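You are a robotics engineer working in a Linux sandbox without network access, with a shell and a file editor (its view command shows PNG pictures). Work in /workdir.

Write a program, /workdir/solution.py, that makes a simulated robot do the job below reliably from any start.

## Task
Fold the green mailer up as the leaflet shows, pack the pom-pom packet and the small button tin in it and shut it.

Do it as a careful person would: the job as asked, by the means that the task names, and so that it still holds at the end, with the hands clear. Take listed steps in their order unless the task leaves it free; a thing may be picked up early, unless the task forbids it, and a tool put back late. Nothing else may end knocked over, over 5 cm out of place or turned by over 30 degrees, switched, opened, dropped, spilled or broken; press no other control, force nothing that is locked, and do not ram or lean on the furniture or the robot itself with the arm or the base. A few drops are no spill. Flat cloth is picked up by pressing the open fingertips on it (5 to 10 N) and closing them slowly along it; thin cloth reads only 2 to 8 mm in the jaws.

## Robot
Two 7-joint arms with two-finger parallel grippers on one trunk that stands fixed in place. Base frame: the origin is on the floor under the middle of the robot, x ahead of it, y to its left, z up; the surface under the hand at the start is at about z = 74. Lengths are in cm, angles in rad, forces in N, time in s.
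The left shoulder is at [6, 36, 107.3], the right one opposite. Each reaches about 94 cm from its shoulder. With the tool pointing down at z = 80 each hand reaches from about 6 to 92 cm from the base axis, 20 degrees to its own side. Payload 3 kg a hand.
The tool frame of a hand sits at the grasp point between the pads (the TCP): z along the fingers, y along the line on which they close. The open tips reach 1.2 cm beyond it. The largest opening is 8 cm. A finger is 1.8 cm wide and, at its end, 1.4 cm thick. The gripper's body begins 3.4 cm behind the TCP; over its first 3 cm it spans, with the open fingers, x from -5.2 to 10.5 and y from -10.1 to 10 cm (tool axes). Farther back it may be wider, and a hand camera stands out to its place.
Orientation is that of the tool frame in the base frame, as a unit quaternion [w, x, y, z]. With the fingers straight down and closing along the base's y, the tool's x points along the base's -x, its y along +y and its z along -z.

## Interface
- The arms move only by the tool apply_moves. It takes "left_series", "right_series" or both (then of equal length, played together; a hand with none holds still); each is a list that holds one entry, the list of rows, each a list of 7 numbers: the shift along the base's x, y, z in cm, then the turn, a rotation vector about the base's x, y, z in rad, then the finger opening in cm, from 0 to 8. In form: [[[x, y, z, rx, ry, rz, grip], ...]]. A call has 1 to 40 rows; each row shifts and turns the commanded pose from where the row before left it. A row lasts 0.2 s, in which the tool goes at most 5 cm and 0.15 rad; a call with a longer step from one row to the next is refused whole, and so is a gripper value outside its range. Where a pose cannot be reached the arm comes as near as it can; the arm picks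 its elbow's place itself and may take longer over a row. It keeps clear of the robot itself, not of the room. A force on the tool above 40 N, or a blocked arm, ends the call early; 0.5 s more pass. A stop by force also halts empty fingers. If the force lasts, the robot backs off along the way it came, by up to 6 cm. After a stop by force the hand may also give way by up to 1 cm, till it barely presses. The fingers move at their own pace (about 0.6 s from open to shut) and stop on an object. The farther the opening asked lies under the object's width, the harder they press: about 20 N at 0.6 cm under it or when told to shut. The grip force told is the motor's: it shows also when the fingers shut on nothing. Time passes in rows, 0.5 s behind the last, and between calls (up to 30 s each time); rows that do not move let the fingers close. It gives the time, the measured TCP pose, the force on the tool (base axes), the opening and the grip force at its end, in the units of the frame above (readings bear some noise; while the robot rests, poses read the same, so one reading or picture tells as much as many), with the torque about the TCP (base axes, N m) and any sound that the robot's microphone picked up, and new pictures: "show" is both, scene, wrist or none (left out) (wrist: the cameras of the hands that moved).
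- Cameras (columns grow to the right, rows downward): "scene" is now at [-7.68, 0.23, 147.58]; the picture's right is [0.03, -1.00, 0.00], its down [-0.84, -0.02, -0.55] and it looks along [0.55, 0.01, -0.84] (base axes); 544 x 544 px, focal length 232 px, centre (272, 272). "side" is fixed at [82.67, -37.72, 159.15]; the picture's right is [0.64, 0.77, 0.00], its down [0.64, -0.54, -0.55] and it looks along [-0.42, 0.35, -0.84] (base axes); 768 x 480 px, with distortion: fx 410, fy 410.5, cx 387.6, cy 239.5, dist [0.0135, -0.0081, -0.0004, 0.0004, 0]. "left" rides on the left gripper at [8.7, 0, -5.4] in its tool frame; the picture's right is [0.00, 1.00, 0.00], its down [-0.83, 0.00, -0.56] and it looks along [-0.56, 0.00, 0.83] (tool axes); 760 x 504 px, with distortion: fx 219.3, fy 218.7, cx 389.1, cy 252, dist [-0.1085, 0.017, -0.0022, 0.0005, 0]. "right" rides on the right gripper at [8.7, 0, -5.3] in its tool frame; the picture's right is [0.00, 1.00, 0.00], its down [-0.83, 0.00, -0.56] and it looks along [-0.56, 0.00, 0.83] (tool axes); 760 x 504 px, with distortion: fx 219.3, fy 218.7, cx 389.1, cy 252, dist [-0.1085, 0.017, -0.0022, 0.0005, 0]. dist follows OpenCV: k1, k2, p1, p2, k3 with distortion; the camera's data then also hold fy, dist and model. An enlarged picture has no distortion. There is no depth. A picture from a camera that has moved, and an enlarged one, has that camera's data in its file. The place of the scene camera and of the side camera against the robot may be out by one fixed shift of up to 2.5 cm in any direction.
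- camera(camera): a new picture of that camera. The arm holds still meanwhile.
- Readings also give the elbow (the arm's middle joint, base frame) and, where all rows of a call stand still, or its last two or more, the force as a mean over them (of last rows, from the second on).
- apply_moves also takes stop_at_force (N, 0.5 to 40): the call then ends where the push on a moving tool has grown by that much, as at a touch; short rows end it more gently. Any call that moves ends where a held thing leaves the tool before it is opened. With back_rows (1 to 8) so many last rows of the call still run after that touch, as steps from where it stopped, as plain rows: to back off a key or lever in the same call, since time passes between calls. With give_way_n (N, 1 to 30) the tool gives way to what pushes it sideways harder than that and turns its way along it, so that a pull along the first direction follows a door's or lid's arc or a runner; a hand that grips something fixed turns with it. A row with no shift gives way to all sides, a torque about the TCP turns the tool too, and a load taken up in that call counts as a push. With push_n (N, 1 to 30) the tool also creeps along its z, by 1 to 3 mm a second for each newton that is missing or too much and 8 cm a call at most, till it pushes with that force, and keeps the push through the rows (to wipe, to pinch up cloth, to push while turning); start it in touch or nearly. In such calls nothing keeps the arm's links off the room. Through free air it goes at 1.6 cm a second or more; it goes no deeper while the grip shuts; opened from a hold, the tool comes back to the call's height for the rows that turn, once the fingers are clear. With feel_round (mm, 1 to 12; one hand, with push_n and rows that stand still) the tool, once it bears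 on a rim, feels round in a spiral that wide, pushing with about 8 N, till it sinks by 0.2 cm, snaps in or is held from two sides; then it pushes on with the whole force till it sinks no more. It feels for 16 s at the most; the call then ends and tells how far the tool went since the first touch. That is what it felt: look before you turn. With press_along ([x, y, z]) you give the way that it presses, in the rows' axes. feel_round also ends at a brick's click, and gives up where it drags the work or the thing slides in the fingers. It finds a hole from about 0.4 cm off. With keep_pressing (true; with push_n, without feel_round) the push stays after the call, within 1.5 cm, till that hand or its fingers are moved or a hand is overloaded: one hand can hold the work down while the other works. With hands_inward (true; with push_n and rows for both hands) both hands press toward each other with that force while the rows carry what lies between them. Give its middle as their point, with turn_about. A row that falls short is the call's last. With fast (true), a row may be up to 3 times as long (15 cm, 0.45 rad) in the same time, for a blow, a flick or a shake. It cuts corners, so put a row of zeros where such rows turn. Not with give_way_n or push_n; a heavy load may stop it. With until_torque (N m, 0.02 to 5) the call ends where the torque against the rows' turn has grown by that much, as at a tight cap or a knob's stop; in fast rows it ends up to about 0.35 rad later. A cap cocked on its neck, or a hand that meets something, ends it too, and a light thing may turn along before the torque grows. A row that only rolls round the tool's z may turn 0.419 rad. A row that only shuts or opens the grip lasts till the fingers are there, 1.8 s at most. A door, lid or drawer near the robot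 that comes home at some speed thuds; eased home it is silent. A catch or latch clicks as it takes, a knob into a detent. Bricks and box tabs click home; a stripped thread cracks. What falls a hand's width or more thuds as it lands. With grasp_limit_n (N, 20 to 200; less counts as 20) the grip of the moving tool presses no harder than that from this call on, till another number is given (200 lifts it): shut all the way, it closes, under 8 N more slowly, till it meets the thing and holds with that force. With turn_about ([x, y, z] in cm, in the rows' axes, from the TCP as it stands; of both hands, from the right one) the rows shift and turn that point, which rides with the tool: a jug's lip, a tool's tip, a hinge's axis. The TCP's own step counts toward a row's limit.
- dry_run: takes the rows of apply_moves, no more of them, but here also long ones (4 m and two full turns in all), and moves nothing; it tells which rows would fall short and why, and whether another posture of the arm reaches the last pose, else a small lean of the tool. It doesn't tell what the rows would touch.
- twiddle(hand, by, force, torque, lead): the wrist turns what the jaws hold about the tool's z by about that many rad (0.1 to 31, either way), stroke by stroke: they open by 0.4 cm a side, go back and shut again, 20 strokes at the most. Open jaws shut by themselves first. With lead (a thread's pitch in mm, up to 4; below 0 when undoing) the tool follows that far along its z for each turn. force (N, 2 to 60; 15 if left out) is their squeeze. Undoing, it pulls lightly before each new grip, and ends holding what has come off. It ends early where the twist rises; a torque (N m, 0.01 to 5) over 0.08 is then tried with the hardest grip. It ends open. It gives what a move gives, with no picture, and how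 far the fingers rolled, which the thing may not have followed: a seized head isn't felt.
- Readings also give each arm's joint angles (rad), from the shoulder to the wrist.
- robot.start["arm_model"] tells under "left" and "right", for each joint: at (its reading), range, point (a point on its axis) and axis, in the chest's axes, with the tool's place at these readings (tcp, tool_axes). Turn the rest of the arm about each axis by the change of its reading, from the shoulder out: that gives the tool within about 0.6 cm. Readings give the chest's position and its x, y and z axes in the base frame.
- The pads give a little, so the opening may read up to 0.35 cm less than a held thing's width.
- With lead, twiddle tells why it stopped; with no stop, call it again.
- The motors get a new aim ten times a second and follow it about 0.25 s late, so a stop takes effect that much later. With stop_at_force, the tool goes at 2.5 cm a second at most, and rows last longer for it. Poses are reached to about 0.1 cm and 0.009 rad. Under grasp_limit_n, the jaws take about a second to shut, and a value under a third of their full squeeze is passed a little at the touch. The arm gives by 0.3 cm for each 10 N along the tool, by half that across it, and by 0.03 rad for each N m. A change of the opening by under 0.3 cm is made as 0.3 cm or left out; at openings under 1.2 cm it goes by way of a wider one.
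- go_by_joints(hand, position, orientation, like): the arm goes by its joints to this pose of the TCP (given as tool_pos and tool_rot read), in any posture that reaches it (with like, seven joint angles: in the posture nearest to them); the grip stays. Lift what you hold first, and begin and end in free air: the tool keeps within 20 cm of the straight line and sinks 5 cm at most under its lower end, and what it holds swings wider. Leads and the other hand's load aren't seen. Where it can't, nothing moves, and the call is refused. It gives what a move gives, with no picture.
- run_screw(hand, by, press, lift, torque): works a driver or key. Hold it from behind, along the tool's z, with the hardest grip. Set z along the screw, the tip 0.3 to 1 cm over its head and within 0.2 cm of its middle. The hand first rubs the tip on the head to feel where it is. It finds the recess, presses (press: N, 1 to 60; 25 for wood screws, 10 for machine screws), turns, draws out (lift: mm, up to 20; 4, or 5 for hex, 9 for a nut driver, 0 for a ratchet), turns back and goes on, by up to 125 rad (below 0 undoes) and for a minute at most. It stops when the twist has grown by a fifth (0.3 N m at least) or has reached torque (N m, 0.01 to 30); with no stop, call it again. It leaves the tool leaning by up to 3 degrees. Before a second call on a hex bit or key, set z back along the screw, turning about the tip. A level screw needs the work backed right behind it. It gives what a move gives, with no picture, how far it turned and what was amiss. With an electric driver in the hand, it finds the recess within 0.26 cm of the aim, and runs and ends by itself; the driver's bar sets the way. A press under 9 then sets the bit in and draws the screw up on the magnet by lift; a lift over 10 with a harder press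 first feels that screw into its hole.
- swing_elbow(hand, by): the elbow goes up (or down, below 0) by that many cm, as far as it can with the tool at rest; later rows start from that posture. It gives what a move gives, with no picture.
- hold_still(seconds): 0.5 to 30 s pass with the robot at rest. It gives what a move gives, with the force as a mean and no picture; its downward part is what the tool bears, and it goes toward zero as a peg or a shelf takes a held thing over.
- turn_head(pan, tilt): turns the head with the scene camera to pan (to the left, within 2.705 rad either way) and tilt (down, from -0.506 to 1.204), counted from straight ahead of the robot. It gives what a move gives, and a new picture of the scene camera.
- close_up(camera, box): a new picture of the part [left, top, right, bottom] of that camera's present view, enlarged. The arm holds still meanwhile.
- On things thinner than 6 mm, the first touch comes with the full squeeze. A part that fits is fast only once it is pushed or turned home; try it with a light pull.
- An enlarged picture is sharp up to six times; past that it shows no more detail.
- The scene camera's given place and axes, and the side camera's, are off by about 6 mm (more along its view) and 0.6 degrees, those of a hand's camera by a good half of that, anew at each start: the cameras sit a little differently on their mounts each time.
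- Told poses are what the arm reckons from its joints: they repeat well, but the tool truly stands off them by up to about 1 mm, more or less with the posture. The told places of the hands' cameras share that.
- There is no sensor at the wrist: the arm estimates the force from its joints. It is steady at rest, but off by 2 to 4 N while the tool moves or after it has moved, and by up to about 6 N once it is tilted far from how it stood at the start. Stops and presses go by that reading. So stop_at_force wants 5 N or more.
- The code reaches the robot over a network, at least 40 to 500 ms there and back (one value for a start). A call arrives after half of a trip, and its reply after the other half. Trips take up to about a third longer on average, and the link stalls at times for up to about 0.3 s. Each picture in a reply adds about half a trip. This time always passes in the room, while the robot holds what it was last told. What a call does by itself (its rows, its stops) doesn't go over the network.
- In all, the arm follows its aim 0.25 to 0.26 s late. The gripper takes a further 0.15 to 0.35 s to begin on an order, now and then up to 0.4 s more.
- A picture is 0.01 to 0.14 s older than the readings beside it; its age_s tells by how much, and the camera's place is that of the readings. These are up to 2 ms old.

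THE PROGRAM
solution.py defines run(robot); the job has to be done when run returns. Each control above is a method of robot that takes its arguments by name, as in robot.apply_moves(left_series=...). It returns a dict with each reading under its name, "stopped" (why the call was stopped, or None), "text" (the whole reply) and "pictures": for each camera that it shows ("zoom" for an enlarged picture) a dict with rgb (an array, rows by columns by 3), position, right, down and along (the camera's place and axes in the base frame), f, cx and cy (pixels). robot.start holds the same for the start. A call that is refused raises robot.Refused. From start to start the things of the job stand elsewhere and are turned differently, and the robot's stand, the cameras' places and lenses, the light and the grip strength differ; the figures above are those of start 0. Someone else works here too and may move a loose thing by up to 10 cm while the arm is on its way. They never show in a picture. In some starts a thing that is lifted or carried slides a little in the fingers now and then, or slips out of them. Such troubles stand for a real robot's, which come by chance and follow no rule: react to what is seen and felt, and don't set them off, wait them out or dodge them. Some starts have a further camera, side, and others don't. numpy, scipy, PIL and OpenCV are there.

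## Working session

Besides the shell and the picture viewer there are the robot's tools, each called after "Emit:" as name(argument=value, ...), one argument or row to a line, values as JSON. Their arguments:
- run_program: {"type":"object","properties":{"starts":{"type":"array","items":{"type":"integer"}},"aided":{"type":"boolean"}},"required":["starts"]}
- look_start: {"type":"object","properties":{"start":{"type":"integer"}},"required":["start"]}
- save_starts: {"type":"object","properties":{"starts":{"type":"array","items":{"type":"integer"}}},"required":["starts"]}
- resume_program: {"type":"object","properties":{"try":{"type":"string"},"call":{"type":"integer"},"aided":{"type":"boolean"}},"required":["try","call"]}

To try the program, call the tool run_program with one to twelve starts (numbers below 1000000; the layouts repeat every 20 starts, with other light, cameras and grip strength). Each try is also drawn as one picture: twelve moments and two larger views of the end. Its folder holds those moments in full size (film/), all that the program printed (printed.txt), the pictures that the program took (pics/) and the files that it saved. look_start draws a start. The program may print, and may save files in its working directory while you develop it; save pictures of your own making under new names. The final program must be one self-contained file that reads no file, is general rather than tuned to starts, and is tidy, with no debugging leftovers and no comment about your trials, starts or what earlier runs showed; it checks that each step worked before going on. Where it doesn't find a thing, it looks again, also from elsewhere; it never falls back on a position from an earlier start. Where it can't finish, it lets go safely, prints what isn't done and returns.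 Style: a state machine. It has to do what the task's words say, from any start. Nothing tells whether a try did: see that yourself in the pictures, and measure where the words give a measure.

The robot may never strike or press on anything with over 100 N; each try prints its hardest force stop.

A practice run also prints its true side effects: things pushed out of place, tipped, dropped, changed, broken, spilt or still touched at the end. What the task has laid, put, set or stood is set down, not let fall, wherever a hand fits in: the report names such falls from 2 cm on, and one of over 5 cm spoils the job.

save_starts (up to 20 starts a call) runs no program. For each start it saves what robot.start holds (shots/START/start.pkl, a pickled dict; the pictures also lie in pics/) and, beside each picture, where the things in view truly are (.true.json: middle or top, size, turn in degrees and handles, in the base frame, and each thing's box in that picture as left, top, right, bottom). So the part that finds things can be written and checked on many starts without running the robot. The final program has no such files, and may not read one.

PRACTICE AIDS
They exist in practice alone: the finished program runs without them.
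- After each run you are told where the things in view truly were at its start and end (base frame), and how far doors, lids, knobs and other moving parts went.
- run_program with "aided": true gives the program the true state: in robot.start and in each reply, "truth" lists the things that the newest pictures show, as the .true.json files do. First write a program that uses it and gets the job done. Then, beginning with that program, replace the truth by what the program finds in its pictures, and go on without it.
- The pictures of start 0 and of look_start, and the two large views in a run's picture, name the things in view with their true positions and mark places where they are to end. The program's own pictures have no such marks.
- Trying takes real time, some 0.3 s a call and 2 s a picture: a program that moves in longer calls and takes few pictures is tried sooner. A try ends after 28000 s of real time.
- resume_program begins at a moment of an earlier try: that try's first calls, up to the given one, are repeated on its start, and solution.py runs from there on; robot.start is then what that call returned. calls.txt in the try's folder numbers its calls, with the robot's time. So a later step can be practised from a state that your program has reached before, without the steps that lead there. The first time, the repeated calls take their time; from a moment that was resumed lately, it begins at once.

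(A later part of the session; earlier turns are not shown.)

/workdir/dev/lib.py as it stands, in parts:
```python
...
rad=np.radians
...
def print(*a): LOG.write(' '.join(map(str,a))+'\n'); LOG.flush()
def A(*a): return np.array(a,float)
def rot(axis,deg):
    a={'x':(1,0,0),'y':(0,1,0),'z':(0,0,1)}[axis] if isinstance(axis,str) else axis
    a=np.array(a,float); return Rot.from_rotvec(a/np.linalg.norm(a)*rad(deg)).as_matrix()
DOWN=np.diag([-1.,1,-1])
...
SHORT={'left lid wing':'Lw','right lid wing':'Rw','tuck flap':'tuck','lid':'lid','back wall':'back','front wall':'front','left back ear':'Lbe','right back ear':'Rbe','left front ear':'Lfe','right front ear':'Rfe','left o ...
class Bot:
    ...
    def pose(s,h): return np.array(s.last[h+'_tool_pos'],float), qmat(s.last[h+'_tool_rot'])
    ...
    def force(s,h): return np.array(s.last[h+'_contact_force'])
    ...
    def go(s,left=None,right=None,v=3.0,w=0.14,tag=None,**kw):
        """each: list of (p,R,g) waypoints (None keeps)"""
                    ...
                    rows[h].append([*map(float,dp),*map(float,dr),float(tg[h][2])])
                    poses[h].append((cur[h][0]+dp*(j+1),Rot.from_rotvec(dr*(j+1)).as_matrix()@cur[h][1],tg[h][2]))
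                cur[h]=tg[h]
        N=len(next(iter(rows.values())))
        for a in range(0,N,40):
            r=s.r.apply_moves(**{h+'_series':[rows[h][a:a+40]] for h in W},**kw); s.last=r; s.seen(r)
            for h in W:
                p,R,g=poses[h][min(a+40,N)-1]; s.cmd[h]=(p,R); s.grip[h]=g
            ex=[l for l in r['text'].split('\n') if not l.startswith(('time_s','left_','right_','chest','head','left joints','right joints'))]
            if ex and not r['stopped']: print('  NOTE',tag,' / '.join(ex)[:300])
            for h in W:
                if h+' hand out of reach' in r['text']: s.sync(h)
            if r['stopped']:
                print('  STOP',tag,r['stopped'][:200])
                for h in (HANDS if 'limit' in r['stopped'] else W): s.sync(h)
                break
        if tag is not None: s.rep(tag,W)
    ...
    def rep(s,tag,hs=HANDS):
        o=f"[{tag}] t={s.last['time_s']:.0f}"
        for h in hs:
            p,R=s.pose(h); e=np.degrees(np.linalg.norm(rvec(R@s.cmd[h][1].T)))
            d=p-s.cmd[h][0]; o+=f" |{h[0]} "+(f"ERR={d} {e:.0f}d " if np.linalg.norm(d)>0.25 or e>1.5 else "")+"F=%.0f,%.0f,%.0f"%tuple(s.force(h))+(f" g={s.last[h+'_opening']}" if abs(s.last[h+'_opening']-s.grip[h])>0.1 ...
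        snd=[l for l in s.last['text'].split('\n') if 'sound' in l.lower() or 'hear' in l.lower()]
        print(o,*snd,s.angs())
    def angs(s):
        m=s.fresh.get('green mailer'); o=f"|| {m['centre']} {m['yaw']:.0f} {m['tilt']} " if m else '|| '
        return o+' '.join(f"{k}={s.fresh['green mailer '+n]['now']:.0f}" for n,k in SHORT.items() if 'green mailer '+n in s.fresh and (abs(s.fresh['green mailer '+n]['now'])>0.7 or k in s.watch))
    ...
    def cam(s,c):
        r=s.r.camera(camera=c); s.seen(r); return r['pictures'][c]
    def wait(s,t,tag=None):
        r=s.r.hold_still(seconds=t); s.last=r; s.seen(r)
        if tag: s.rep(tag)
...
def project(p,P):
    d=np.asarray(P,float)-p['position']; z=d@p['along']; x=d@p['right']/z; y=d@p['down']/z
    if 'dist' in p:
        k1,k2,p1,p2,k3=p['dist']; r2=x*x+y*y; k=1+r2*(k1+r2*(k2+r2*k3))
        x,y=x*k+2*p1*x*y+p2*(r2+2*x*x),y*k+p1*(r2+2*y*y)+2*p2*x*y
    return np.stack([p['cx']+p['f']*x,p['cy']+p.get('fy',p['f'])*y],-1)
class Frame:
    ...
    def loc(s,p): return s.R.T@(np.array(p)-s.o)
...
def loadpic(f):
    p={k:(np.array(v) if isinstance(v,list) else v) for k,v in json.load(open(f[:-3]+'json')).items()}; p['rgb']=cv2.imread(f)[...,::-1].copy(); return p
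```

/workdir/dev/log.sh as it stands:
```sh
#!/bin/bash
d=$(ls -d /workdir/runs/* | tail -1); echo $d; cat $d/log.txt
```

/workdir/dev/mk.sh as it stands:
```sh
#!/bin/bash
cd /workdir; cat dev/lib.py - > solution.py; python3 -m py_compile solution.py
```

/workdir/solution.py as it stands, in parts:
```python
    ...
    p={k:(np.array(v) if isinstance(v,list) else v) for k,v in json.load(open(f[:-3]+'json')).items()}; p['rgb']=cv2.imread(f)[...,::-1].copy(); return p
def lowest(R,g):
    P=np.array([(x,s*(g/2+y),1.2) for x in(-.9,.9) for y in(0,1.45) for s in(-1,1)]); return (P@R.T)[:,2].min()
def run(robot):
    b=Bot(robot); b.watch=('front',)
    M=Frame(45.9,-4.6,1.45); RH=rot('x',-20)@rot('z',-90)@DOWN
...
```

View /tmp/s.png

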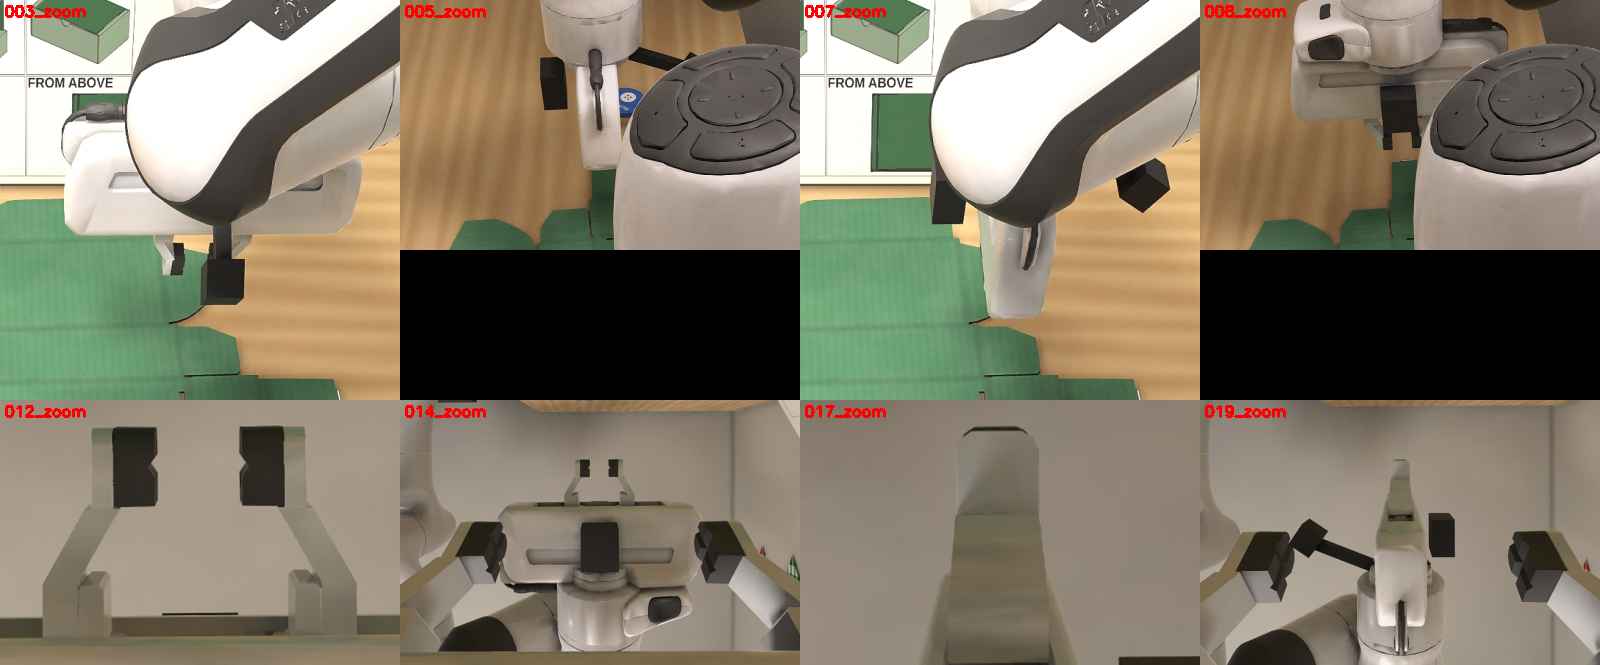

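```bash
cd /workdir; python3 - <<'E'
s=open('dev/lib.py').read()
s=s.replace("'left joints','right joints'))]","'left joints','right joints','stops so far'))]")
s+='''
def lowest(R,g):
    P=np.array([(x,s*(g/2+y),z) for x,z in((-.9,1.0),(.9,1.0),(-.7,1.2),(.7,1.2)) for y in(0,1.45) for s in(-1,1)]); return (P@R.T)[:,2].min()
'''
open('dev/lib.py','w').write(s)
E
dev/mk.sh <<'E'
def run(robot):
    b=Bot(robot); b.watch=('front',)
    M=Frame(45.9,-4.6,1.45); RH=rot('y',35)@DOWN
    b.go(left=M.at((-1,-2,5),RH,g=8),right=M.at((-14,-4,8),DOWN),tag='a')
    Z=rot('z',90)@DOWN
    V={'pad':(rot('y',-3)@Z,(0,4,1.2),8),'outer':(Z,(0,-1.45,1.2),0),'c45':(rot('z',45)@DOWN,(-.9,-1.45,1.2),0),'c70':(rot('z',70)@DOWN,(-.9,-1.45,1.2),0)}
    for name,z,d in (('outer',0.06,0.45),('c45',0.06,0.45),('c70',0.06,0.45),('pad',0.06,0.45),('outer',0.15,0.45),('c45',0.15,0.45),('c70',0.15,0.45)):
        R,tip,g=V[name]
        b.cam('scene'); m=b.T['green mailer']; M=Frame(*m['centre'][:2],m['yaw']+90)
        b.go(left=M.at((-0.5,-3,1.2),RH),v=1); b.go(left=M.at((-0.5,-3,0.0),RH),v=0.2)
        dz=(R@np.array(tip))[2]-lowest(R,g)
        hx=-5.65; L=6.22
        def at(a,d,h=0): return M.at((hx-(L-d)*np.cos(rad(a)),-4,z+dz+h+(L-d)*np.sin(rad(a))),R,tip=tip,g=g)
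        def tipat(): return M.loc(b.pose('right')[0]+b.pose('right')[1]@np.array(tip))-A(0,0,dz)
        b.go(right=[at(0,-0.6,4),at(0,-0.6,0.6)],v=2); b.go(right=at(0,-0.6),v=0.15)
        b.go(right=at(0,d),v=0.1,tag=f'{name} z={z} push{d}'); o=[tipat(),b.force('left')]
        for a in (3,6,10,14):
            b.go(right=at(a,d),v=0.15); o.append(b.T['green mailer front wall']['now'])
            if o[-1]<a*0.3: break
        print('   ',*o)
        b.go(right=[at(a,-1),at(a,-1,1),at(0,1.5,2)],v=1); b.go(right=at(0,1.5,0.25),v=0.3); b.go(right=at(0,1.5,3),v=1); b.go(left=M.at((-0.5,-3,1.2),RH),v=0.5)
    b.rep('end')
E
```

```text
(no output)
```

Emit:
run_program(
  starts=[17],
  aided=true,
)

```text
start 17: the program ran to its end; ended at 146 s after 85 calls; force stops 15, the hardest at 48 N; side effects: none; picture: runs/021_start17/film.png
truly, at the start (base frame, cm): green mailer middle [45.9, -4.6, 74.1], turned -89.0 degrees; pom-pom packet middle [43.1, 25.4, 74.9], turned 20.0 degrees; green mailer inside top [46.3, -4.6, 74.3], turned -89.0 degrees; small button tin middle [46.8, -37.0, 74.9], turned -46.0 degrees; green mailer left lid wing middle [63.1, 6.3, 74.1], turned to 0.0 degrees (shut 90.0, open 0.0); green mailer left back ear middle [54.3, 7.1, 74.1], turned to 0.0 degrees (shut 90.0, open 0.0); green mailer left inner wall middle [45.4, 14.8, 74.1], turned to 0.0 degrees (shut 90.0, open 0.0); green mailer left wall top middle [45.5, 11.4, 74.1], turned to 0.0 degrees (shut 90.0, open 0.0); mailer leaflet middle [86.0, 0.5, 87.3], turned -91.0 degrees; green mailer left outer wall middle [45.6, 7.9, 74.1], turned to -0.0 degrees (shut 90.0, open 0.0); green mailer right inner wall middle [46.4, -24.0, 74.1], turned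 to 0.0 degrees (shut 90.0, open 0.0); end board middle [50.5, 45.3, 79.1], turned -90.0 degrees; green mailer right wall top middle [46.3, -20.6, 74.1], turned to 0.0 degrees (shut 90.0, open 0.0); green mailer lid middle [63.3, -4.2, 74.1], turned to -0.0 degrees (shut 90.0, open 0.0); green mailer tuck flap middle [71.6, -4.0, 74.1], turned to -0.0 degrees (shut 90.0, open 0.0); green mailer right outer wall middle [46.2, -17.1, 74.1], turned to -0.0 degrees (shut 90.0, open 0.0)
truly, at the end (base frame, cm): green mailer middle [48.2, -4.7, 74.1], turned -88.0 degrees; pom-pom packet middle [43.1, 25.4, 74.9], turned 20.0 degrees; green mailer inside top [48.6, -4.7, 74.3], turned -88.0 degrees; small button tin middle [46.8, -37.0, 74.9], turned -46.0 degrees; green mailer front wall middle [39.4, -5.0, 74.2], turned to 0.1 degrees (shut 90.0, open 0.0); green mailer right front ear middle [40.0, -16.5, 74.2], turned to 0.0 degrees (shut 90.0, open 0.0); green mailer back wall middle [57.0, -4.3, 74.1], turned to -0.0 degrees (shut 90.0, open 0.0); green mailer right outer wall middle [48.7, -17.2, 74.2], turned to 0.2 degrees (shut 90.0, open 0.0); green mailer right back ear middle [57.3, -15.8, 74.2], turned to 0.0 degrees (shut 90.0, open 0.0); green mailer right wall top middle [48.8, -20.7, 74.2], turned to -0.0 degrees (shut 90.0, open 0.0); green mailer left outer wall middle [47.7, 7.8, 74.2], turned to 0.1 degrees (shut 90.0, open 0.0); green mailer right inner wall middle [48.9, -24.1, 74.2], turned to -0.0 degrees (shut 90.0, open 0.0); green mailer left front ear middle [39.1, 6.5, 74.2], turned to 0.0 degrees (shut 90.0, open 0.0); green mailer left back ear middle [56.4, 7.1, 74.2], turned to 0.4 degrees (shut 90.0, open 0.0); green mailer lid middle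 [65.6, -4.0, 74.2], turned to 0.0 degrees (shut 90.0, open 0.0); green mailer left wall top middle [47.6, 11.3, 74.2], turned to -0.0 degrees (shut 90.0, open 0.0)
truly, parts that move: green mailer left lid wing turns from 90 (shut) to 0 (open) degrees: 0 at the start, 0 to 0 on the way, 0 at the end; green mailer left back ear turns from 90 (shut) to 0 (open) degrees: 0 at the start, 0 to 0.4 on the way, 0.4 at the end; green mailer left inner wall turns from 90 (shut) to 0 (open) degrees: 0 at the start, 0 to 0 on the way, 0 at the end; green mailer left wall top turns from 90 (shut) to 0 (open) degrees: 0 at the start, 0 to 0 on the way, -0 at the end; green mailer left outer wall turns from 90 (shut) to 0 (open) degrees: -0 at the start, -0 to 0.2 on the way, 0.1 at the end; green mailer right inner wall turns from 90 (shut) to 0 (open) degrees: 0 at the start, 0 to 0 on the way, -0 at the end; green mailer right wall top turns from 90 (shut) to 0 (open) degrees: 0 at the start, 0 to 0 on the way, -0 at the end; green mailer lid turns from 90 (shut) to 0 (open) degrees: -0 at the start, -0 to -0 on the way, 0 at the end
```

```bash
cd /workdir; dev/log.sh | cut -c1-200
```

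```text
/workdir/runs/021_start17
[a] t=3 |l F=-1,-2,1 |r F=-1,0,1 || [45.9, -4.6, 74.1] -89 0 front=0
  STOP None stopped in row 14 (right hand): the force on the tool passed its limit at 40 N (the readings are from after the stop); the commanded pose is now the measured one
[outer z=0.06 push0.45] t=18 |r ERR=[-0.42 -0.03 -0.02] 1d F=-13,-1,4 || [46.1, -4.6, 74.1] -89 0 front=0
    [-11.83  -4.     0.06] [ 7.7 -1.3  3.3] 0.4
  STOP c45 z=0.06 push0.45 stopped in row 4 (right hand): the force on the tool passed its limit at 40 N (the readings are from after the stop); the commanded pose is now the measured one
[c45 z=0.06 push0.45] t=32 |r F=1,0,1 || [46.1, -4.7, 74.1] -89 0 front=0
    [-12.39  -4.09   0.02] [-1.3 -2.5  3.5] 0.9 0.9
[c70 z=0.06 push0.45] t=49 |r ERR=[-0.23 -0.1   0.06] 0d F=-8,-2,2 || [46.9, -4.7, 74.1] -88 0 front=0
    [-11.66  -4.09   0.11] [-1.6 -0.5 20.4] 1.6 4.0 7.9 11.3
  STOP None stopped in row 5 (right hand): the force on the tool passed its limit at 40 N (the readings are from after the stop) (hand on the other arm); the commanded pose is now the measured one
  STOP None stopped in row 16 (right hand): the force on the tool passed its limit at 41 N (the readings are from after the stop) (hand on the other arm); the commanded pose is now the measured one
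  STOP pad z=0.06 push0.45 stopped in row 22 (right hand): the force on the tool passed its limit at 42 N (the readings are from after the stop) (hand on the other arm); the commanded pose is now the 
[pad z=0.06 push0.45] t=72 |r F=2,-0,-1 || [47.6, -4.1, 74.1] -89 0 front=0
  STOP None stopped in row 15 (right hand): the force on the tool passed its limit at 42 N (the readings are from after the stop) (hand on the other arm); the commanded pose is now the measured one
    [-11.5   -3.81   2.91] [-1.  -2.1  4. ] 0.1
  STOP None stopped in row 4 (right hand): the force on the tool passed its limit at 48 N (the readings are from after the stop) (hand on the other arm); the commanded pose is now the measured one
  STOP None stopped in row 8 (right hand): the force on the tool passed its limit at 42 N (the readings are from after the stop) (hand on the other arm); the commanded pose is now the measured one
  STOP None stopped in row 2 (left hand): the force on the tool passed its limit at 45 N (the readings are from after the stop) (hand on the other arm); the commanded pose is now the measured one
  STOP None stopped in row 25 (right hand): the force on the tool passed its limit at 42 N (the readings are from after the stop) (hand on the other arm); the commanded pose is now the measured one
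  STOP outer z=0.15 push0.45 stopped in row 32 (right hand): the force on the tool passed its limit at 42 N (the readings are from after the stop) (hand on the other arm); the commanded pose is now th
[outer z=0.15 push0.45] t=98 |r F=-0,0,-1 || [47.8, -4.3, 74.2] -89 0 front=0
  STOP None stopped in row 19 (right hand): the force on the tool passed its limit at 40 N (the readings are from after the stop) (hand on the other arm); the commanded pose is now the measured one
    [-9.36 -4.29  2.97] [ 0.5 -0.4  1.3] 0.1
  STOP None stopped in row 6 (right hand): the force on the tool passed its limit at 42 N (the readings are from after the stop) (hand on the other arm); the commanded pose is now the measured one
  STOP None stopped in row 1 (left hand): the arm was blocked (hand on the other arm); the commanded pose is now the measured one
  STOP None stopped in row 3 (right hand): the force on the tool passed its limit at 48 N (the readings are from after the stop) (hand on the other arm); the commanded pose is now the measured one
  STOP None stopped in row 2 (left hand): the force on the tool passed its limit at 40 N (the readings are from after the stop) (hand on the other arm); the commanded pose is now the measured one
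[c45 z=0.15 push0.45] t=120 |r F=-4,1,1 || [48.0, -4.7, 74.1] -88 0 front=0
    [-11.55  -3.92   0.25] [ 0.1 -0.7  3.2] 1.9 4.6 7.4 0.1
[c70 z=0.15 push0.45] t=139 |r F=-6,0,-1 || [48.1, -4.7, 74.1] -88 0 front=0
    [-11.45  -3.89   0.36] [-3.8  0.7 24.1] 0.0
[end] t=146 |l F=-0,-1,1 |r F=0,1,1 || [48.2, -4.7, 74.1] -88 0 front=0
```

```bash
cd /workdir
python3 - <<'E'
import json,glob,sys
sys.path.insert(0,'dev')
from lib import *
for s in range(20):
    t={}
    for f in glob.glob(f'shots/{s}/pics/*.true.json'):
        for x in json.load(open(f))['things']: t[x['name']]=x
    m=t['green mailer']; l=t.get('mailer leaflet'); e=t.get('end board')
    print(s,m['centre'][:2],(m['yaw']+90+180)%360-180,'leaf',l and (l['centre'],l['size'],l['yaw'],l['tilt']),'end',e and e['centre'][:2])
E
```

```text
0 [44.3, -0.1] -43.0 leaf None end [50.5, 50.3]
1 [39.3, 3.2] 29.0 leaf None end None
2 [49.3, 6.8] 52.0 leaf None end None
3 [49.6, 15.6] 46.0 leaf None end [50.5, 60.3]
4 [62.1, 2.3] 144.0 leaf None end [65.5, 50.3]
5 [50.7, 2.2] -9.0 leaf None end [60.5, 55.3]
6 [51.9, -11.8] 81.0 leaf None end None
7 [49.4, 13.0] -71.0 leaf ([84.3, 5.6, 87.3], [42.0, 19.3, 26.5], -98.0, 0) end None
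8 [52.5, 4.2] 63.0 leaf None end None
9 [48.4, -9.8] 11.0 leaf None end None
10 [47.2, 4.4] -122.0 leaf None end [50.5, 55.3]
11 [48.3, 3.5] -8.0 leaf None end None
12 [35.2, 4.0] -16.0 leaf ([79.6, 10.0, 87.3], [42.0, 19.3, 26.5], -85.0, 0) end [45.5, 55.3]
13 [41.0, 3.8] -19.0 leaf None end [45.5, 55.3]
14 [41.5, 1.4] 0.0 leaf None end [45.5, 55.3]
15 [48.0, -5.0] 19.0 leaf None end [55.5, 50.3]
16 [53.7, -4.0] -54.0 leaf None end [60.5, 55.3]
17 [45.9, -4.6] 1.0 leaf ([86.0, 0.5, 87.3], [42.0, 19.3, 26.5], -91.0, 0) end [50.5, 45.3]
18 [49.8, 8.2] 3.0 leaf None end [55.5, 55.3]
19 [63.3, 7.1] -145.0 leaf ([94.6, -11.3, 87.3], [42.0, 19.3, 26.5], -94.0, 0) end [60.5, 45.3]
```

```bash
cd /workdir; python3 - <<'E'
import cv2,numpy as np,sys
sys.path.insert(0,'dev')
from lib import *
I=[]
for s in range(20):
    p=loadpic(f'shots/{s}/pics/000_scene.png')
    X,Y=np.meshgrid(np.arange(105,15,-1/3.2),np.arange(62,-55,-1/3.2),indexing='ij')
    uv=project(p,np.stack([X,Y,X*0+74],-1).reshape(-1,3)).reshape(*X.shape,2).astype(np.float32)
    a=cv2.remap(p['rgb'][...,::-1],uv[...,0],uv[...,1],cv2.INTER_LINEAR)
    for x in range(20,105,10): cv2.putText(a,str(x),(0,int((105-x)*3.2)+3),0,0.33,(255,0,0),1); cv2.line(a,(16,int((105-x)*3.2)),(30,int((105-x)*3.2)),(255,0,0),1)
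    cv2.putText(a,str(s),(330,20),0,0.7,(0,0,255),2); I.append(a)
cv2.imwrite('/tmp/s.png',np.vstack([np.hstack(I[i:i+5]) for i in range(0,20,5)]))
E
```

```text
(no output)
```

View /tmp/s.png

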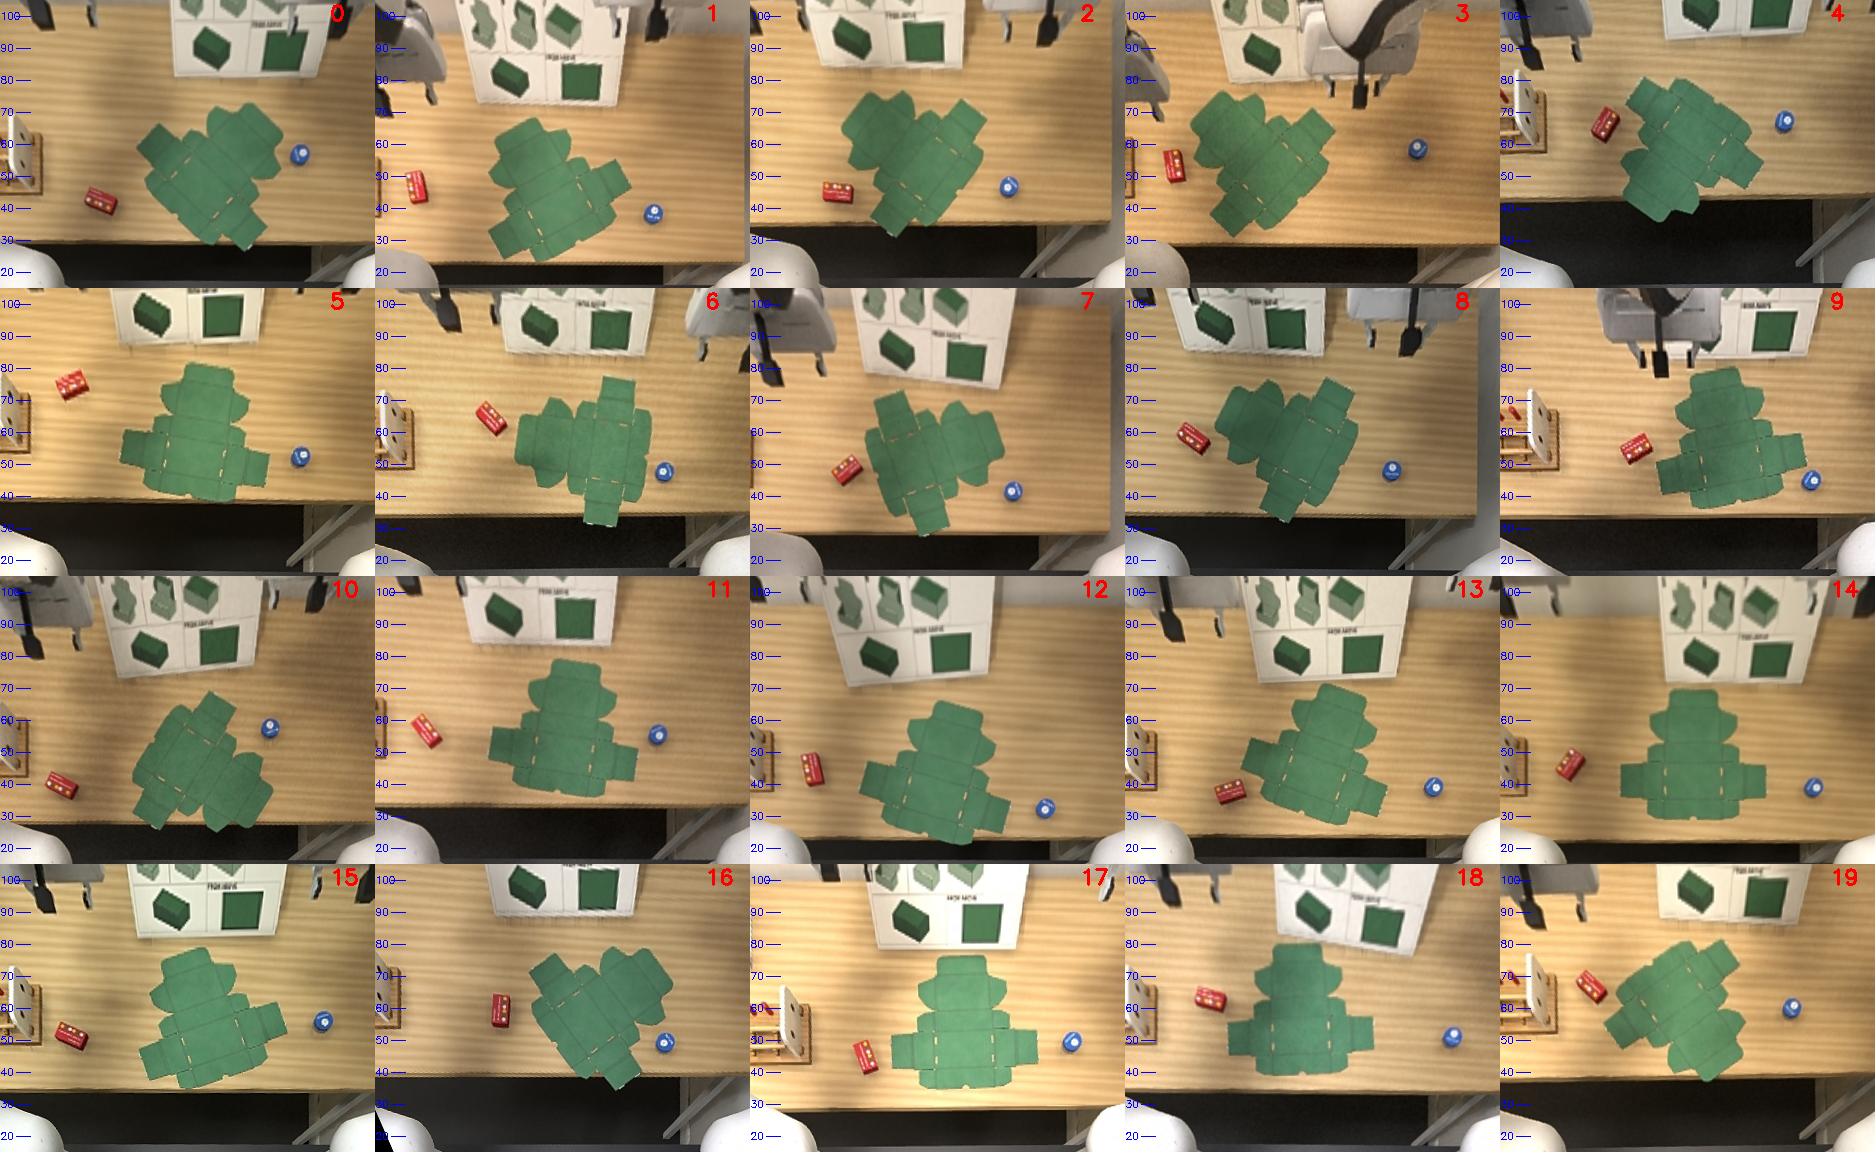

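```bash
cd /workdir; cat > dev/model.py <<'E'
import sys; sys.path.insert(0,'/workdir/dev')
from lib import *
import builtins; print=builtins.print
def mir(P,sx=1,sy=1): return [(x*sx,y*sy) for x,y in P]
def sym(P): return P+mir(P[::-1],1,-1)
EAR=[(11.7,8.99),(11.55,11.85),(10.1,14.25),(6.45,14.25),(6.0,13.9),(5.95,8.99)]
WING=[(22.4,8.2),(20.5,13.65),(17.0,13.65),(16.1,13.1),(14.4,11.9),(13.4,10.9),(12.8,10.0),(12.35,8.9),(12.3,8.2)]
PAN={'base':(None,None,None,sym([(-5.65,9.25),(5.65,9.25)])),
 'front':('base',(-5.65,0),(-1,0),sym([(-11.87,9.1),(-5.65,9.1)])),
 'back':('base',(5.65,0),(1,0),sym([(5.65,9.1),(11.95,9.1)])),
 'lid':('back',(11.95,0),(1,0),sym([(11.95,8.35),(22.92,8.35)])),
 'tuck':('lid',(22.92,0),(1,0),sym([(22.92,7.8),(26.4,7.8),(27.9,7.2),(28.62,5.6)]))}
for n,s in (('L',1),('R',-1)):
    PAN[n+'fe']=('front',(0,8.99*s),(0,s),mir(EAR,-1,s)); PAN[n+'be']=('back',(0,8.99*s),(0,s),mir(EAR,1,s))
    PAN[n+'w']=('lid',(0,8.2*s),(0,s),mir(WING,1,s))
    PAN[n+'o']=('base',(0,9.32*s),(0,s),mir([(-5.85,9.32),(-5.85,15.63),(5.85,15.63),(5.85,9.32)],1,s))
    PAN[n+'t']=(n+'o',(0,15.63*s),(0,s),mir([(-5.85,15.63),(-5.85,16.31),(5.85,16.31),(5.85,15.63)],1,s))
    PAN[n+'i']=(n+'t',(0,16.31*s),(0,s),mir([(-5.4,16.31),(-5.1,22.5),(5.1,22.5),(5.4,16.31)],1,s))
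def frames(q):
    T={}
    for n,(par,o,u,_) in PAN.items():
        if par is None: T[n]=(np.eye(3),A(0,0,0.15)); continue
        R=rot((u[1],-u[0],0),q.get(n,0)); o=A(*o,0); Rp,tp=T[par]; T[n]=(Rp@R,tp+Rp@(o-R@o))
    return T
def samples(P,d=0.4):
    P=np.array(P,np.float32); lo,hi=P.min(0),P.max(0)
    G=np.stack(np.meshgrid(np.arange(lo[0],hi[0],d),np.arange(lo[1],hi[1],d)),-1).reshape(-1,2)
    G=[g for g in G if cv2.pointPolygonTest(P,(float(g[0]),float(g[1])),False)>=0]
    for a,c in zip(P,np.roll(P,-1,0)): G+=list(np.linspace(a,c,int(np.linalg.norm(a-c)/0.2)+2))
    G=np.array(G); return np.c_[G,G[:,0]*0]
SAM={n:samples(v[3]) for n,v in PAN.items()}
def box(x,y,z): return (A(np.mean(x),np.mean(y),np.mean(z)),A(np.ptp(x),np.ptp(y),np.ptp(z))/2,np.eye(3))
def hand(g):
    H={}
    for n,s in(('+',1),('-',-1)):
        H['tip'+n]=box((-.9,.9),(s*g/2,s*(g/2+1.45)),(-.7,1.2))
        H['fin'+n]=(A(0,s*(g/2+1.35),-1.3),A(.95,.65,1.2),rot('x',s*30))
        H['fb'+n]=box((-1.05,1.05),(s*g/2,s*(g/2+2.65)),(-3.6,-2.2))
    H['body']=box((-2.2,2.2),(-10.1,10.1),(-6,-3.4)); H['body2']=box((-3.2,3.2),(-10.2,10.2),(-10.3,-5.2))
    H['black']=box((-5.2,-3.2),(-1.8,1.8),(-8.5,-4)); H['cam']=(A(8.7,0,-5.4),A(1.4,1.4,1.4),rot('y',-34))
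    H['stalk']=(A(5.5,0,-7.6),A(3,.6,.6),rot('y',-30)); H['l7']=box((-4,4),(-4,4),(-16,-10.3))
    H['l7b']=(A(0,0,-13),A(4,4,2.8),rot('z',45)); H['grip']=(A(-4.3,-4.3,-13.5),A(3.2,2.2,2),rot('z',45))
    H['l6']=box((-4.6,4.6),(-4.6,4.6),(-26,-16))
    return H
def sdf(B,P):
    c,h,R=B; d=np.abs((P-c)@R)-h; return np.linalg.norm(np.maximum(d,0),axis=1)+np.minimum(d.max(1),0)
def bpts(B,d=0.8):
    c,h,R=B; G=np.stack(np.meshgrid(*[np.linspace(-a,a,max(2,int(2*a/d)+1)) for a in h]),-1).reshape(-1,3)
    G=G[(np.abs(np.abs(G)-h)<1e-6).any(1)]; return c+G@R.T
def card(q):
    T=frames(q); return {n:SAM[n]@T[n][0].T+T[n][1] for n in PAN}
def clear(w,C,other=None):
    """w=(tcp,R,g) in M coordinates -> {(handpart,thing):distance}"""
    p,R,g=w; H=hand(g); out={}
    for n,P in C.items():
        L=(P-p)@R
        for k,B in H.items(): out[k,n]=sdf(B,L).min()-0.15
    for k,B in H.items():
        c,h,Rb=B; out[k,'table']=(p+R@c)[2]-np.abs((R@Rb)[2])@h
    if other is not None:
        for n,B in hand(other[2]).items():
            L=(bpts(B)@other[1].T+other[0]-p)@R
            for k,B2 in H.items(): out[k,'o.'+n]=sdf(B2,L).min()
    return out
def report(tag,seq,lim=0.8,skip=()):
    """seq: [(w,q,other)] ; prints the closest pairs over the sequence"""
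    best={}
    for i,(w,q,o) in enumerate(seq):
        for k,d in clear(w,card(q),o).items():
            if d<best.get(k,(lim*(2.5 if k[1][:2]=='o.' else 1),))[0]: best[k]=(d,i)
    print(tag+':',', '.join(f'{a}/{b} {d:.1f}@{i}' for (a,b),(d,i) in sorted(best.items(),key=lambda t:t[1])[:14] if b not in skip and (a,b) not in skip))
M0=Frame(0,0,0,0)
def draw(items,name='/tmp/s.png',views=((200,35),(270,0),(180,0),(180,89)),S=11,W=480):
    rows=[]
    for ws,q in items:
        r=[]
        for az,el in views:
            d=A(np.cos(rad(az))*np.cos(rad(el)),np.sin(rad(az))*np.cos(rad(el)),np.sin(rad(el))); x=np.cross(A(0,0,1),d); x/=np.linalg.norm(x); y=np.cross(x,d)
            im=np.full((W*3//4,W,3),255,np.uint8); F=[]; T=frames(q)
            for n,v in PAN.items(): F.append((np.c_[v[3],np.zeros(len(v[3]))]@T[n][0].T+T[n][1],(120,200,120)))
            for w,col in zip(ws,((255,170,150),(150,170,255))):
                for c,h,R in hand(w[2]).values():
                    for a in range(3):
                        for s in(-1,1):
                            e=np.roll(np.array([(s,-1,-1),(s,1,-1),(s,1,1),(s,-1,1)]),a,1)*h; F.append(((c+e@R.T)@w[1].T+w[0],col))
            for P,col in sorted(F,key=lambda f:f[0].mean(0)@d):
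                uv=np.int32(np.c_[(P-A(0,0,8))@x,(P-A(0,0,8))@y]*S+(W/2,W*3/8)); cv2.fillPoly(im,[uv],col); cv2.polylines(im,[uv],True,(0,0,0),1,cv2.LINE_AA)
            r.append(im)
        rows.append(np.hstack(r))
    cv2.imwrite(name,np.vstack(rows))
E
cat > /tmp/t.py <<'E'
from model import *
Z=lambda d: rot('z',d)@DOWN
def arc(hx,u,r,a,y,off=0): return (hx+u*(r*np.cos(rad(a))+off*np.sin(rad(a))),y,0.15+r*np.sin(rad(a))-off*np.cos(rad(a)))
# front: corner lift with holder on base
H=M0.at((1.5,0,0.75),rot('y',35)@DOWN,g=8)
for zr in (45,70,-45):
  for lean in (0,-10):
    report(f'front lift z{zr} lean{lean}',[(M0.at(arc(-5.65,-1,6.2,a,-4),rot('y',lean)@Z(zr),tip=(-.9,-1.45*np.sign(zr),1.2),g=0),{'front':a},H) for a in (0,15,30)])
for hx in (1.5,2.5,3.5):
  H=M0.at((hx,0,0.75),rot('y',35)@DOWN,g=8)
  report(f'front fold {hx}',[(M0.at(arc(-5.65,-1,5.2,a,-4,0.15),rot('y',-20)@DOWN,tip=(-.9,0,1.2),g=0),{'front':a},H) for a in (70,90,120,145)])
  report(f'  holder',[(H,{'front':a},None) for a in (0,60,90,120,145)])
E
cd dev; python3 /tmp/t.py 2>&1 || PYTHONPATH=/workdir/dev python3 /tmp/t.py
```

```text
Traceback (most recent call last):
  File "/tmp/t.py", line 1, in <module>
    from model import *
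ModuleNotFoundError: No module named 'model'Traceback (most recent call last):
  File "/tmp/t.py", line 1, in <module>
    from model import *
  File "/workdir/dev/model.py", line 2, in <module>
    from lib import *
  File "/workdir/dev/lib.py", line 1, in <module>
    import numpy as np, cv2, json, time
ModuleNotFoundError: No module named 'cv2'
```

```bash
cd /workdir; cat > dev/py <<'E'
#!/bin/bash
cd /workdir; PYTHONPATH=/workdir/dev:$PYTHONPATH exec python3 "$@"
E
chmod +x dev/py; dev/py /tmp/t.py
```

```text
front lift z45 lean0: tip-/front -0.1@0, tip+/table 0.1@0, tip-/table 0.1@0, grip/o.cam 1.1@0
front lift z45 lean-10: tip+/table -0.4@0, tip-/table -0.2@0, tip-/front -0.1@0, fin+/table 0.7@0
front lift z70 lean0: tip-/front -0.1@0, tip+/table 0.1@0, tip-/table 0.1@0, grip/o.cam 1.3@0
front lift z70 lean-10: tip+/table -0.4@0, tip-/table -0.2@0, tip-/front -0.1@0, fin+/table 0.7@0
front lift z-45 lean0: tip+/front -0.1@0, body2/o.cam 0.0@2, tip+/table 0.1@0, tip-/table 0.1@0, body/o.cam 0.7@2
front lift z-45 lean-10: tip-/table -0.4@0, tip+/table -0.2@0, tip+/front -0.1@0, fin-/table 0.7@0, body2/o.cam 1.2@2, body/o.cam 1.7@2
front fold 1.5: body2/o.cam -1.2@3, body/o.cam -0.5@3, tip+/front 0.0@0, tip-/front 0.0@0, fin+/front 0.0@0, fin-/front 0.0@0, body2/o.stalk 0.7@3, black/o.cam 0.8@2, fb+/o.cam 1.5@2, black/o.stalk 1.6@3, body/o.stalk 1.7@3
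  holder: tip+/base -0.0@0, tip-/base -0.0@0, tip+/table 0.2@0, tip-/table 0.2@0
front fold 2.5: body2/o.cam -0.5@3, tip+/front 0.0@0, tip-/front 0.0@0, fin+/front 0.0@0, fin-/front 0.0@0, body/o.cam 0.2@3, black/o.cam 0.8@2, black/o.stalk 1.6@3, body2/o.stalk 1.7@3
  holder: tip+/base -0.0@0, tip-/base -0.0@0, tip+/table 0.2@0, tip-/table 0.2@0
front fold 3.5: tip+/front 0.0@0, tip-/front 0.0@0, fin+/front 0.0@0, fin-/front 0.0@0, body2/o.cam 0.4@3, black/o.cam 0.8@2, body/o.cam 1.1@3, black/o.stalk 1.7@3
  holder: tip+/base -0.0@0, tip-/base -0.0@0, tip+/table 0.2@0, tip-/table 0.2@0
```

```bash
cd /workdir
cat >> dev/lib.py <<'E'
Z=lambda d: rot('z',d)@DOWN
def cs(a): return np.cos(rad(a)),np.sin(rad(a))
PIV={'front wall':(-5.65,0),'back wall':(5.65,0),'left outer wall':(0,9.32),'right outer wall':(0,-9.32)}
def look(b,tag=None):
    b.cam('scene'); m=b.T['green mailer']; P=[(0,0)]; Q=[m['centre'][:2]]
    for k,v in PIV.items():
        if 'green mailer '+k in b.fresh: P.append(v); Q.append(b.fresh['green mailer '+k]['pivot'][:2])
    P=np.array(P,float)@A(1,0)+1j*(np.array(P,float)@A(0,1)); Q=np.array(Q)@A(1,0)+1j*(np.array(Q)@A(0,1))
    r=np.exp(1j*rad(m['yaw']+90))*6+((Q-Q.mean())*np.conj(P-P.mean())).sum(); r/=abs(r); o=Q.mean()-r*P.mean()
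    M=Frame(o.real,o.imag,np.degrees(np.angle(r)))
    if tag: print(f'<{tag}>',M.o[:2],round(M.deg,1),b.angs())
    return M
def now(b,k): return b.T['green mailer '+{v:n for n,v in SHORT.items()}[k]]['now']
def tipz(b,h,g=0):
    p,R=b.pose(h); return p[2]+lowest(R,g)
def up(w,dz): return (w[0]+A(0,0,dz),)+tuple(w[1:])
def level(b,h,w,z,g=0,n=3):
    """bring the lowest point of the fingers to height z; returns the offset needed"""
    dz=z-(w[0][2]+lowest(w[1],g))
    b.go(**{h:up(w,dz+0.3)},v=0.4); dz+=z+0.3-tipz(b,h,g); o=[]
    for i in range(n):
        b.go(**{h:up(w,dz)},v=0.1); e=z-tipz(b,h,g); o.append(round(e,2))
        if abs(e)<0.035: break
        dz+=e*0.8
    return dz,o
def corner_lift(b,h,M,hinge,u,L,spin,d,amax,side=0,key=None,gap=0.12,inset=1.5):
    """hinge point, outward dir u, edge at hinge+L*u+side*v"""
    u=A(*u,0); v=np.cross(A(0,0,1),u); R=Z(spin); O=A(*hinge,0)+side*v
    tip=max([A(x,y,1.2) for x in(-.9,.9) for y in(-1.45,1.45)],key=lambda t:-(R@t)@u)
    def at(a,r,z=0): c,s=cs(a); return M.at(O+r*c*u+A(0,0,r*s+z),R,tip=tip,g=0)
    b.go(**{h:[at(0,L-inset-1.5,4),at(0,L-inset-1.5,0.9)]},v=2); b.go(**{h:at(0,L-inset-1.5,0.1)},v=0.2); zc=tipz(b,h)
    b.go(**{h:[at(0,L-inset-1.5,1),at(0,L+0.6,1)]},v=1)
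    dz,o=level(b,h,at(0,L+0.6),zc-0.3+gap)
    b.go(**{h:at(0,L-d,dz)},v=0.15); print('  zc',round(zc-74,2),'errs',o,'z',round(tipz(b,h)-zc+0.3,2),'F',b.force(h))
    o=[]
    for a in list(range(5,amax,10))+[amax]:
        b.go(**{h:[at(x,L-d,dz) for x in (a-5,a)]},v=0.3 if a>5 else 0.15); o.append(now(b,key))
    b.wait(4); b.rep('lifted '+str(o),[h])
    b.go(**{h:[at(amax*0.6,L-d,dz),at(amax*0.6,L+1,dz),at(amax*0.6,L+1,dz+2)]},v=0.6)
E
dev/mk.sh <<'E'
def run(robot):
    b=Bot(robot); b.watch=('front',)
    M=look(b,'start'); RH=rot('y',38)@DOWN
    b.go(left=M.at((3.5,2,5),RH,g=8),right=M.at((-11,-4,8),Z(45),g=0))
    b.go(left=M.at((3.5,2,1.3),RH),v=1.5); b.go(left=M.at((3.5,2,0.1),RH),v=0.2,tag='hold')
    b.go(left=M.at((3.5,2,1.3),RH),v=0.5);b.go(left=M.at((0.5,-1,1.3),RH),v=1.5); b.go(left=M.at((0.5,-1,0.1),RH),v=0.2,tag='hold')
    corner_lift(b,'right',M,(-5.65,0),(-1,0),6.22,45,0.5,35,side=3,key='front',inset=0.5)
    b.go(left=M.at((0.5,-1,1.3),RH),v=0.5); M=look(b,'lifted')
    def at(a,r=5.1):
        c,s=cs(a); return M.at((-5.65-r*c-0.15*s,-5,0.15+r*s-0.15*c),rot('y',np.interp(a,(90,145),(-20,-33)))@DOWN,tip=(-0.8,0,1.15))
    b.go(left=M.at((3.7,3,1.3),RH),right=up(at(6,7.2),1.5)); b.go(left=M.at((3.7,3,0.1),RH),right=at(6,7.2),v=0.2,tag='hold')
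    b.go(right=[at(12,5.8),at(20,5.3)]+[at(a) for a in range(30,141,10)]+[at(146)],v=0.6,tag='fold'); b.wait(6,'held')
    b.go(right=[at(a) for a in range(140,69,-10)]+[up(at(60,7),4)],v=1)
    b.go(left=M.at((3.7,3,1.3),RH),v=0.5); b.go(left=[M.at((6,3,12),RH),M.at((0,18,12),Z(-90))],right=M.at((-5,-15,14),DOWN))
    M=look(b,'front done'); b.watch=('back',)
    RH=rot('x',-20)@Z(-90)
    b.go(right=[M.at((10,-8,14),Z(-45)),M.at((21,10,6),Z(-45))])
    b.go(left=M.at((0,18.5,1.2),RH),v=1.5); b.go(left=M.at((0,18.5,0.0),RH),v=0.2,tag='hold')
    corner_lift(b,'right',M,(5.65,0),(1,0),16.05,-45,0.3,35,side=10.2,key='back')
    M=look(b,'back lifted')
    def at(a,r=21.6):
        c,s=cs(a); return M.at((5.65+r*c+0.15*s,3,0.15+r*s-0.15*c),rot('y',np.interp(a,(20,90,145),(15,25,0)))@DOWN,tip=(0.8,0,1.15))
    a0=now(b,'back')
    b.go(right=[up(at(a0,24.5),4),at(a0-4,24.5)],v=2)
    for A0,A1 in ((a0-2,50),(50,90),(90,120),(120,140),(140,148),(148,154)):
        b.go(right=[at(a,np.interp(a,(a0,45,100,150),(22.7,22.2,21.2,21))) for a in np.linspace(A0,A1,6)],v=1.2,tag=f'back {A1}',show='scene')
    b.wait(6,'held')
    b.go(right=[at(a) for a in range(150,69,-10)]+[up(at(70),3)],v=2); look(b,'back done'); b.rep('end')
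E
```

```text
(no output)
```

Emit:
run_program(
  starts=[17],
  aided=true,
)

```text
start 17: the program ran to its end; ended at 131 s after 60 calls; force stops 0; side effects: kit mailer left inner is still touched; picture: runs/022_start17/film.png
truly, at the start (base frame, cm): green mailer middle [45.9, -4.6, 74.1], turned -89.0 degrees; pom-pom packet middle [43.1, 25.4, 74.9], turned 20.0 degrees; green mailer inside top [46.3, -4.6, 74.3], turned -89.0 degrees; small button tin middle [46.8, -37.0, 74.9], turned -46.0 degrees; green mailer left lid wing middle [63.1, 6.3, 74.1], turned to 0.0 degrees (shut 90.0, open 0.0); green mailer left back ear middle [54.3, 7.1, 74.1], turned to 0.0 degrees (shut 90.0, open 0.0); green mailer left inner wall middle [45.4, 14.8, 74.1], turned to 0.0 degrees (shut 90.0, open 0.0); green mailer left wall top middle [45.5, 11.4, 74.1], turned to 0.0 degrees (shut 90.0, open 0.0); mailer leaflet middle [86.0, 0.5, 87.3], turned -91.0 degrees; green mailer left outer wall middle [45.6, 7.9, 74.1], turned to -0.0 degrees (shut 90.0, open 0.0); green mailer right inner wall middle [46.4, -24.0, 74.1], turned to 0.0 degrees (shut 90.0, open 0.0); end board middle [50.5, 45.3, 79.1], turned -90.0 degrees; green mailer right wall top middle [46.3, -20.6, 74.1], turned to 0.0 degrees (shut 90.0, open 0.0); green mailer lid middle [63.3, -4.2, 74.1], turned to -0.0 degrees (shut 90.0, open 0.0); green mailer tuck flap middle [71.6, -4.0, 74.1], turned to -0.0 degrees (shut 90.0, open 0.0); green mailer right outer wall middle [46.2, -17.1, 74.1], turned to -0.0 degrees (shut 90.0, open 0.0)
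truly, at the end (base frame, cm): green mailer middle [46.1, -4.7, 74.2], turned -88.0 degrees; pom-pom packet middle [43.1, 25.4, 74.9], turned 20.0 degrees; green mailer inside top [46.5, -4.7, 74.3], turned -88.0 degrees; small button tin middle [46.8, -37.0, 74.9], turned -46.0 degrees; green mailer left inner wall middle [45.6, 14.7, 74.1], turned to 0.4 degrees (shut 90.0, open 0.0); green mailer left wall top middle [45.7, 11.3, 74.1], turned to -0.4 degrees (shut 90.0, open 0.0); green mailer left outer wall middle [45.8, 7.8, 74.1], turned to -0.0 degrees (shut 90.0, open 0.0); green mailer left front ear middle [37.2, 6.5, 74.2], turned to 0.0 degrees (shut 90.0, open 0.0); green mailer left back ear middle [54.5, 7.0, 74.2], turned to 0.0 degrees (shut 90.0, open 0.0); green mailer left lid wing middle [63.3, 6.3, 74.2], turned to -0.0 degrees (shut 90.0, open 0.0); green mailer front wall middle [37.4, -5.0, 74.2], turned to 0.1 degrees (shut 90.0, open 0.0); green mailer back wall middle [54.9, -4.5, 74.2], turned to -0.0 degrees (shut 90.0, open 0.0); green mailer lid middle [63.6, -4.2, 74.2], turned to 0.0 degrees (shut 90.0, open 0.0); green mailer tuck flap middle [71.8, -4.0, 74.2], turned to 0.0 degrees (shut 90.0, open 0.0); green mailer right lid wing middle [63.9, -14.8, 74.1], turned to 0.0 degrees (shut 90.0, open 0.0); green mailer right back ear middle [55.1, -16.0, 74.2], turned to 0.0 degrees (shut 90.0, open 0.0)
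truly, parts that move: green mailer left lid wing turns from 90 (shut) to 0 (open) degrees: 0 at the start, 0 to 0 on the way, -0 at the end; green mailer left back ear turns from 90 (shut) to 0 (open) degrees: 0 at the start, 0 to 0 on the way, 0 at the end; green mailer left inner wall turns from 90 (shut) to 0 (open) degrees: 0 at the start, 0 to 0.4 on the way, 0.4 at the end; green mailer left wall top turns from 90 (shut) to 0 (open) degrees: 0 at the start, -0.4 to 0 on the way, -0.4 at the end; green mailer left outer wall turns from 90 (shut) to 0 (open) degrees: -0 at the start, -0 to 0.2 on the way, -0 at the end; green mailer right inner wall turns from 90 (shut) to 0 (open) degrees: 0 at the start, 0 to 0 on the way, -0 at the end; green mailer right wall top turns from 90 (shut) to 0 (open) degrees: 0 at the start, 0 to 0 on the way, -0 at the end; green mailer lid turns from 90 (shut) to 0 (open) degrees: -0 at the start, -0 to -0 on the way, 0 at the end
```

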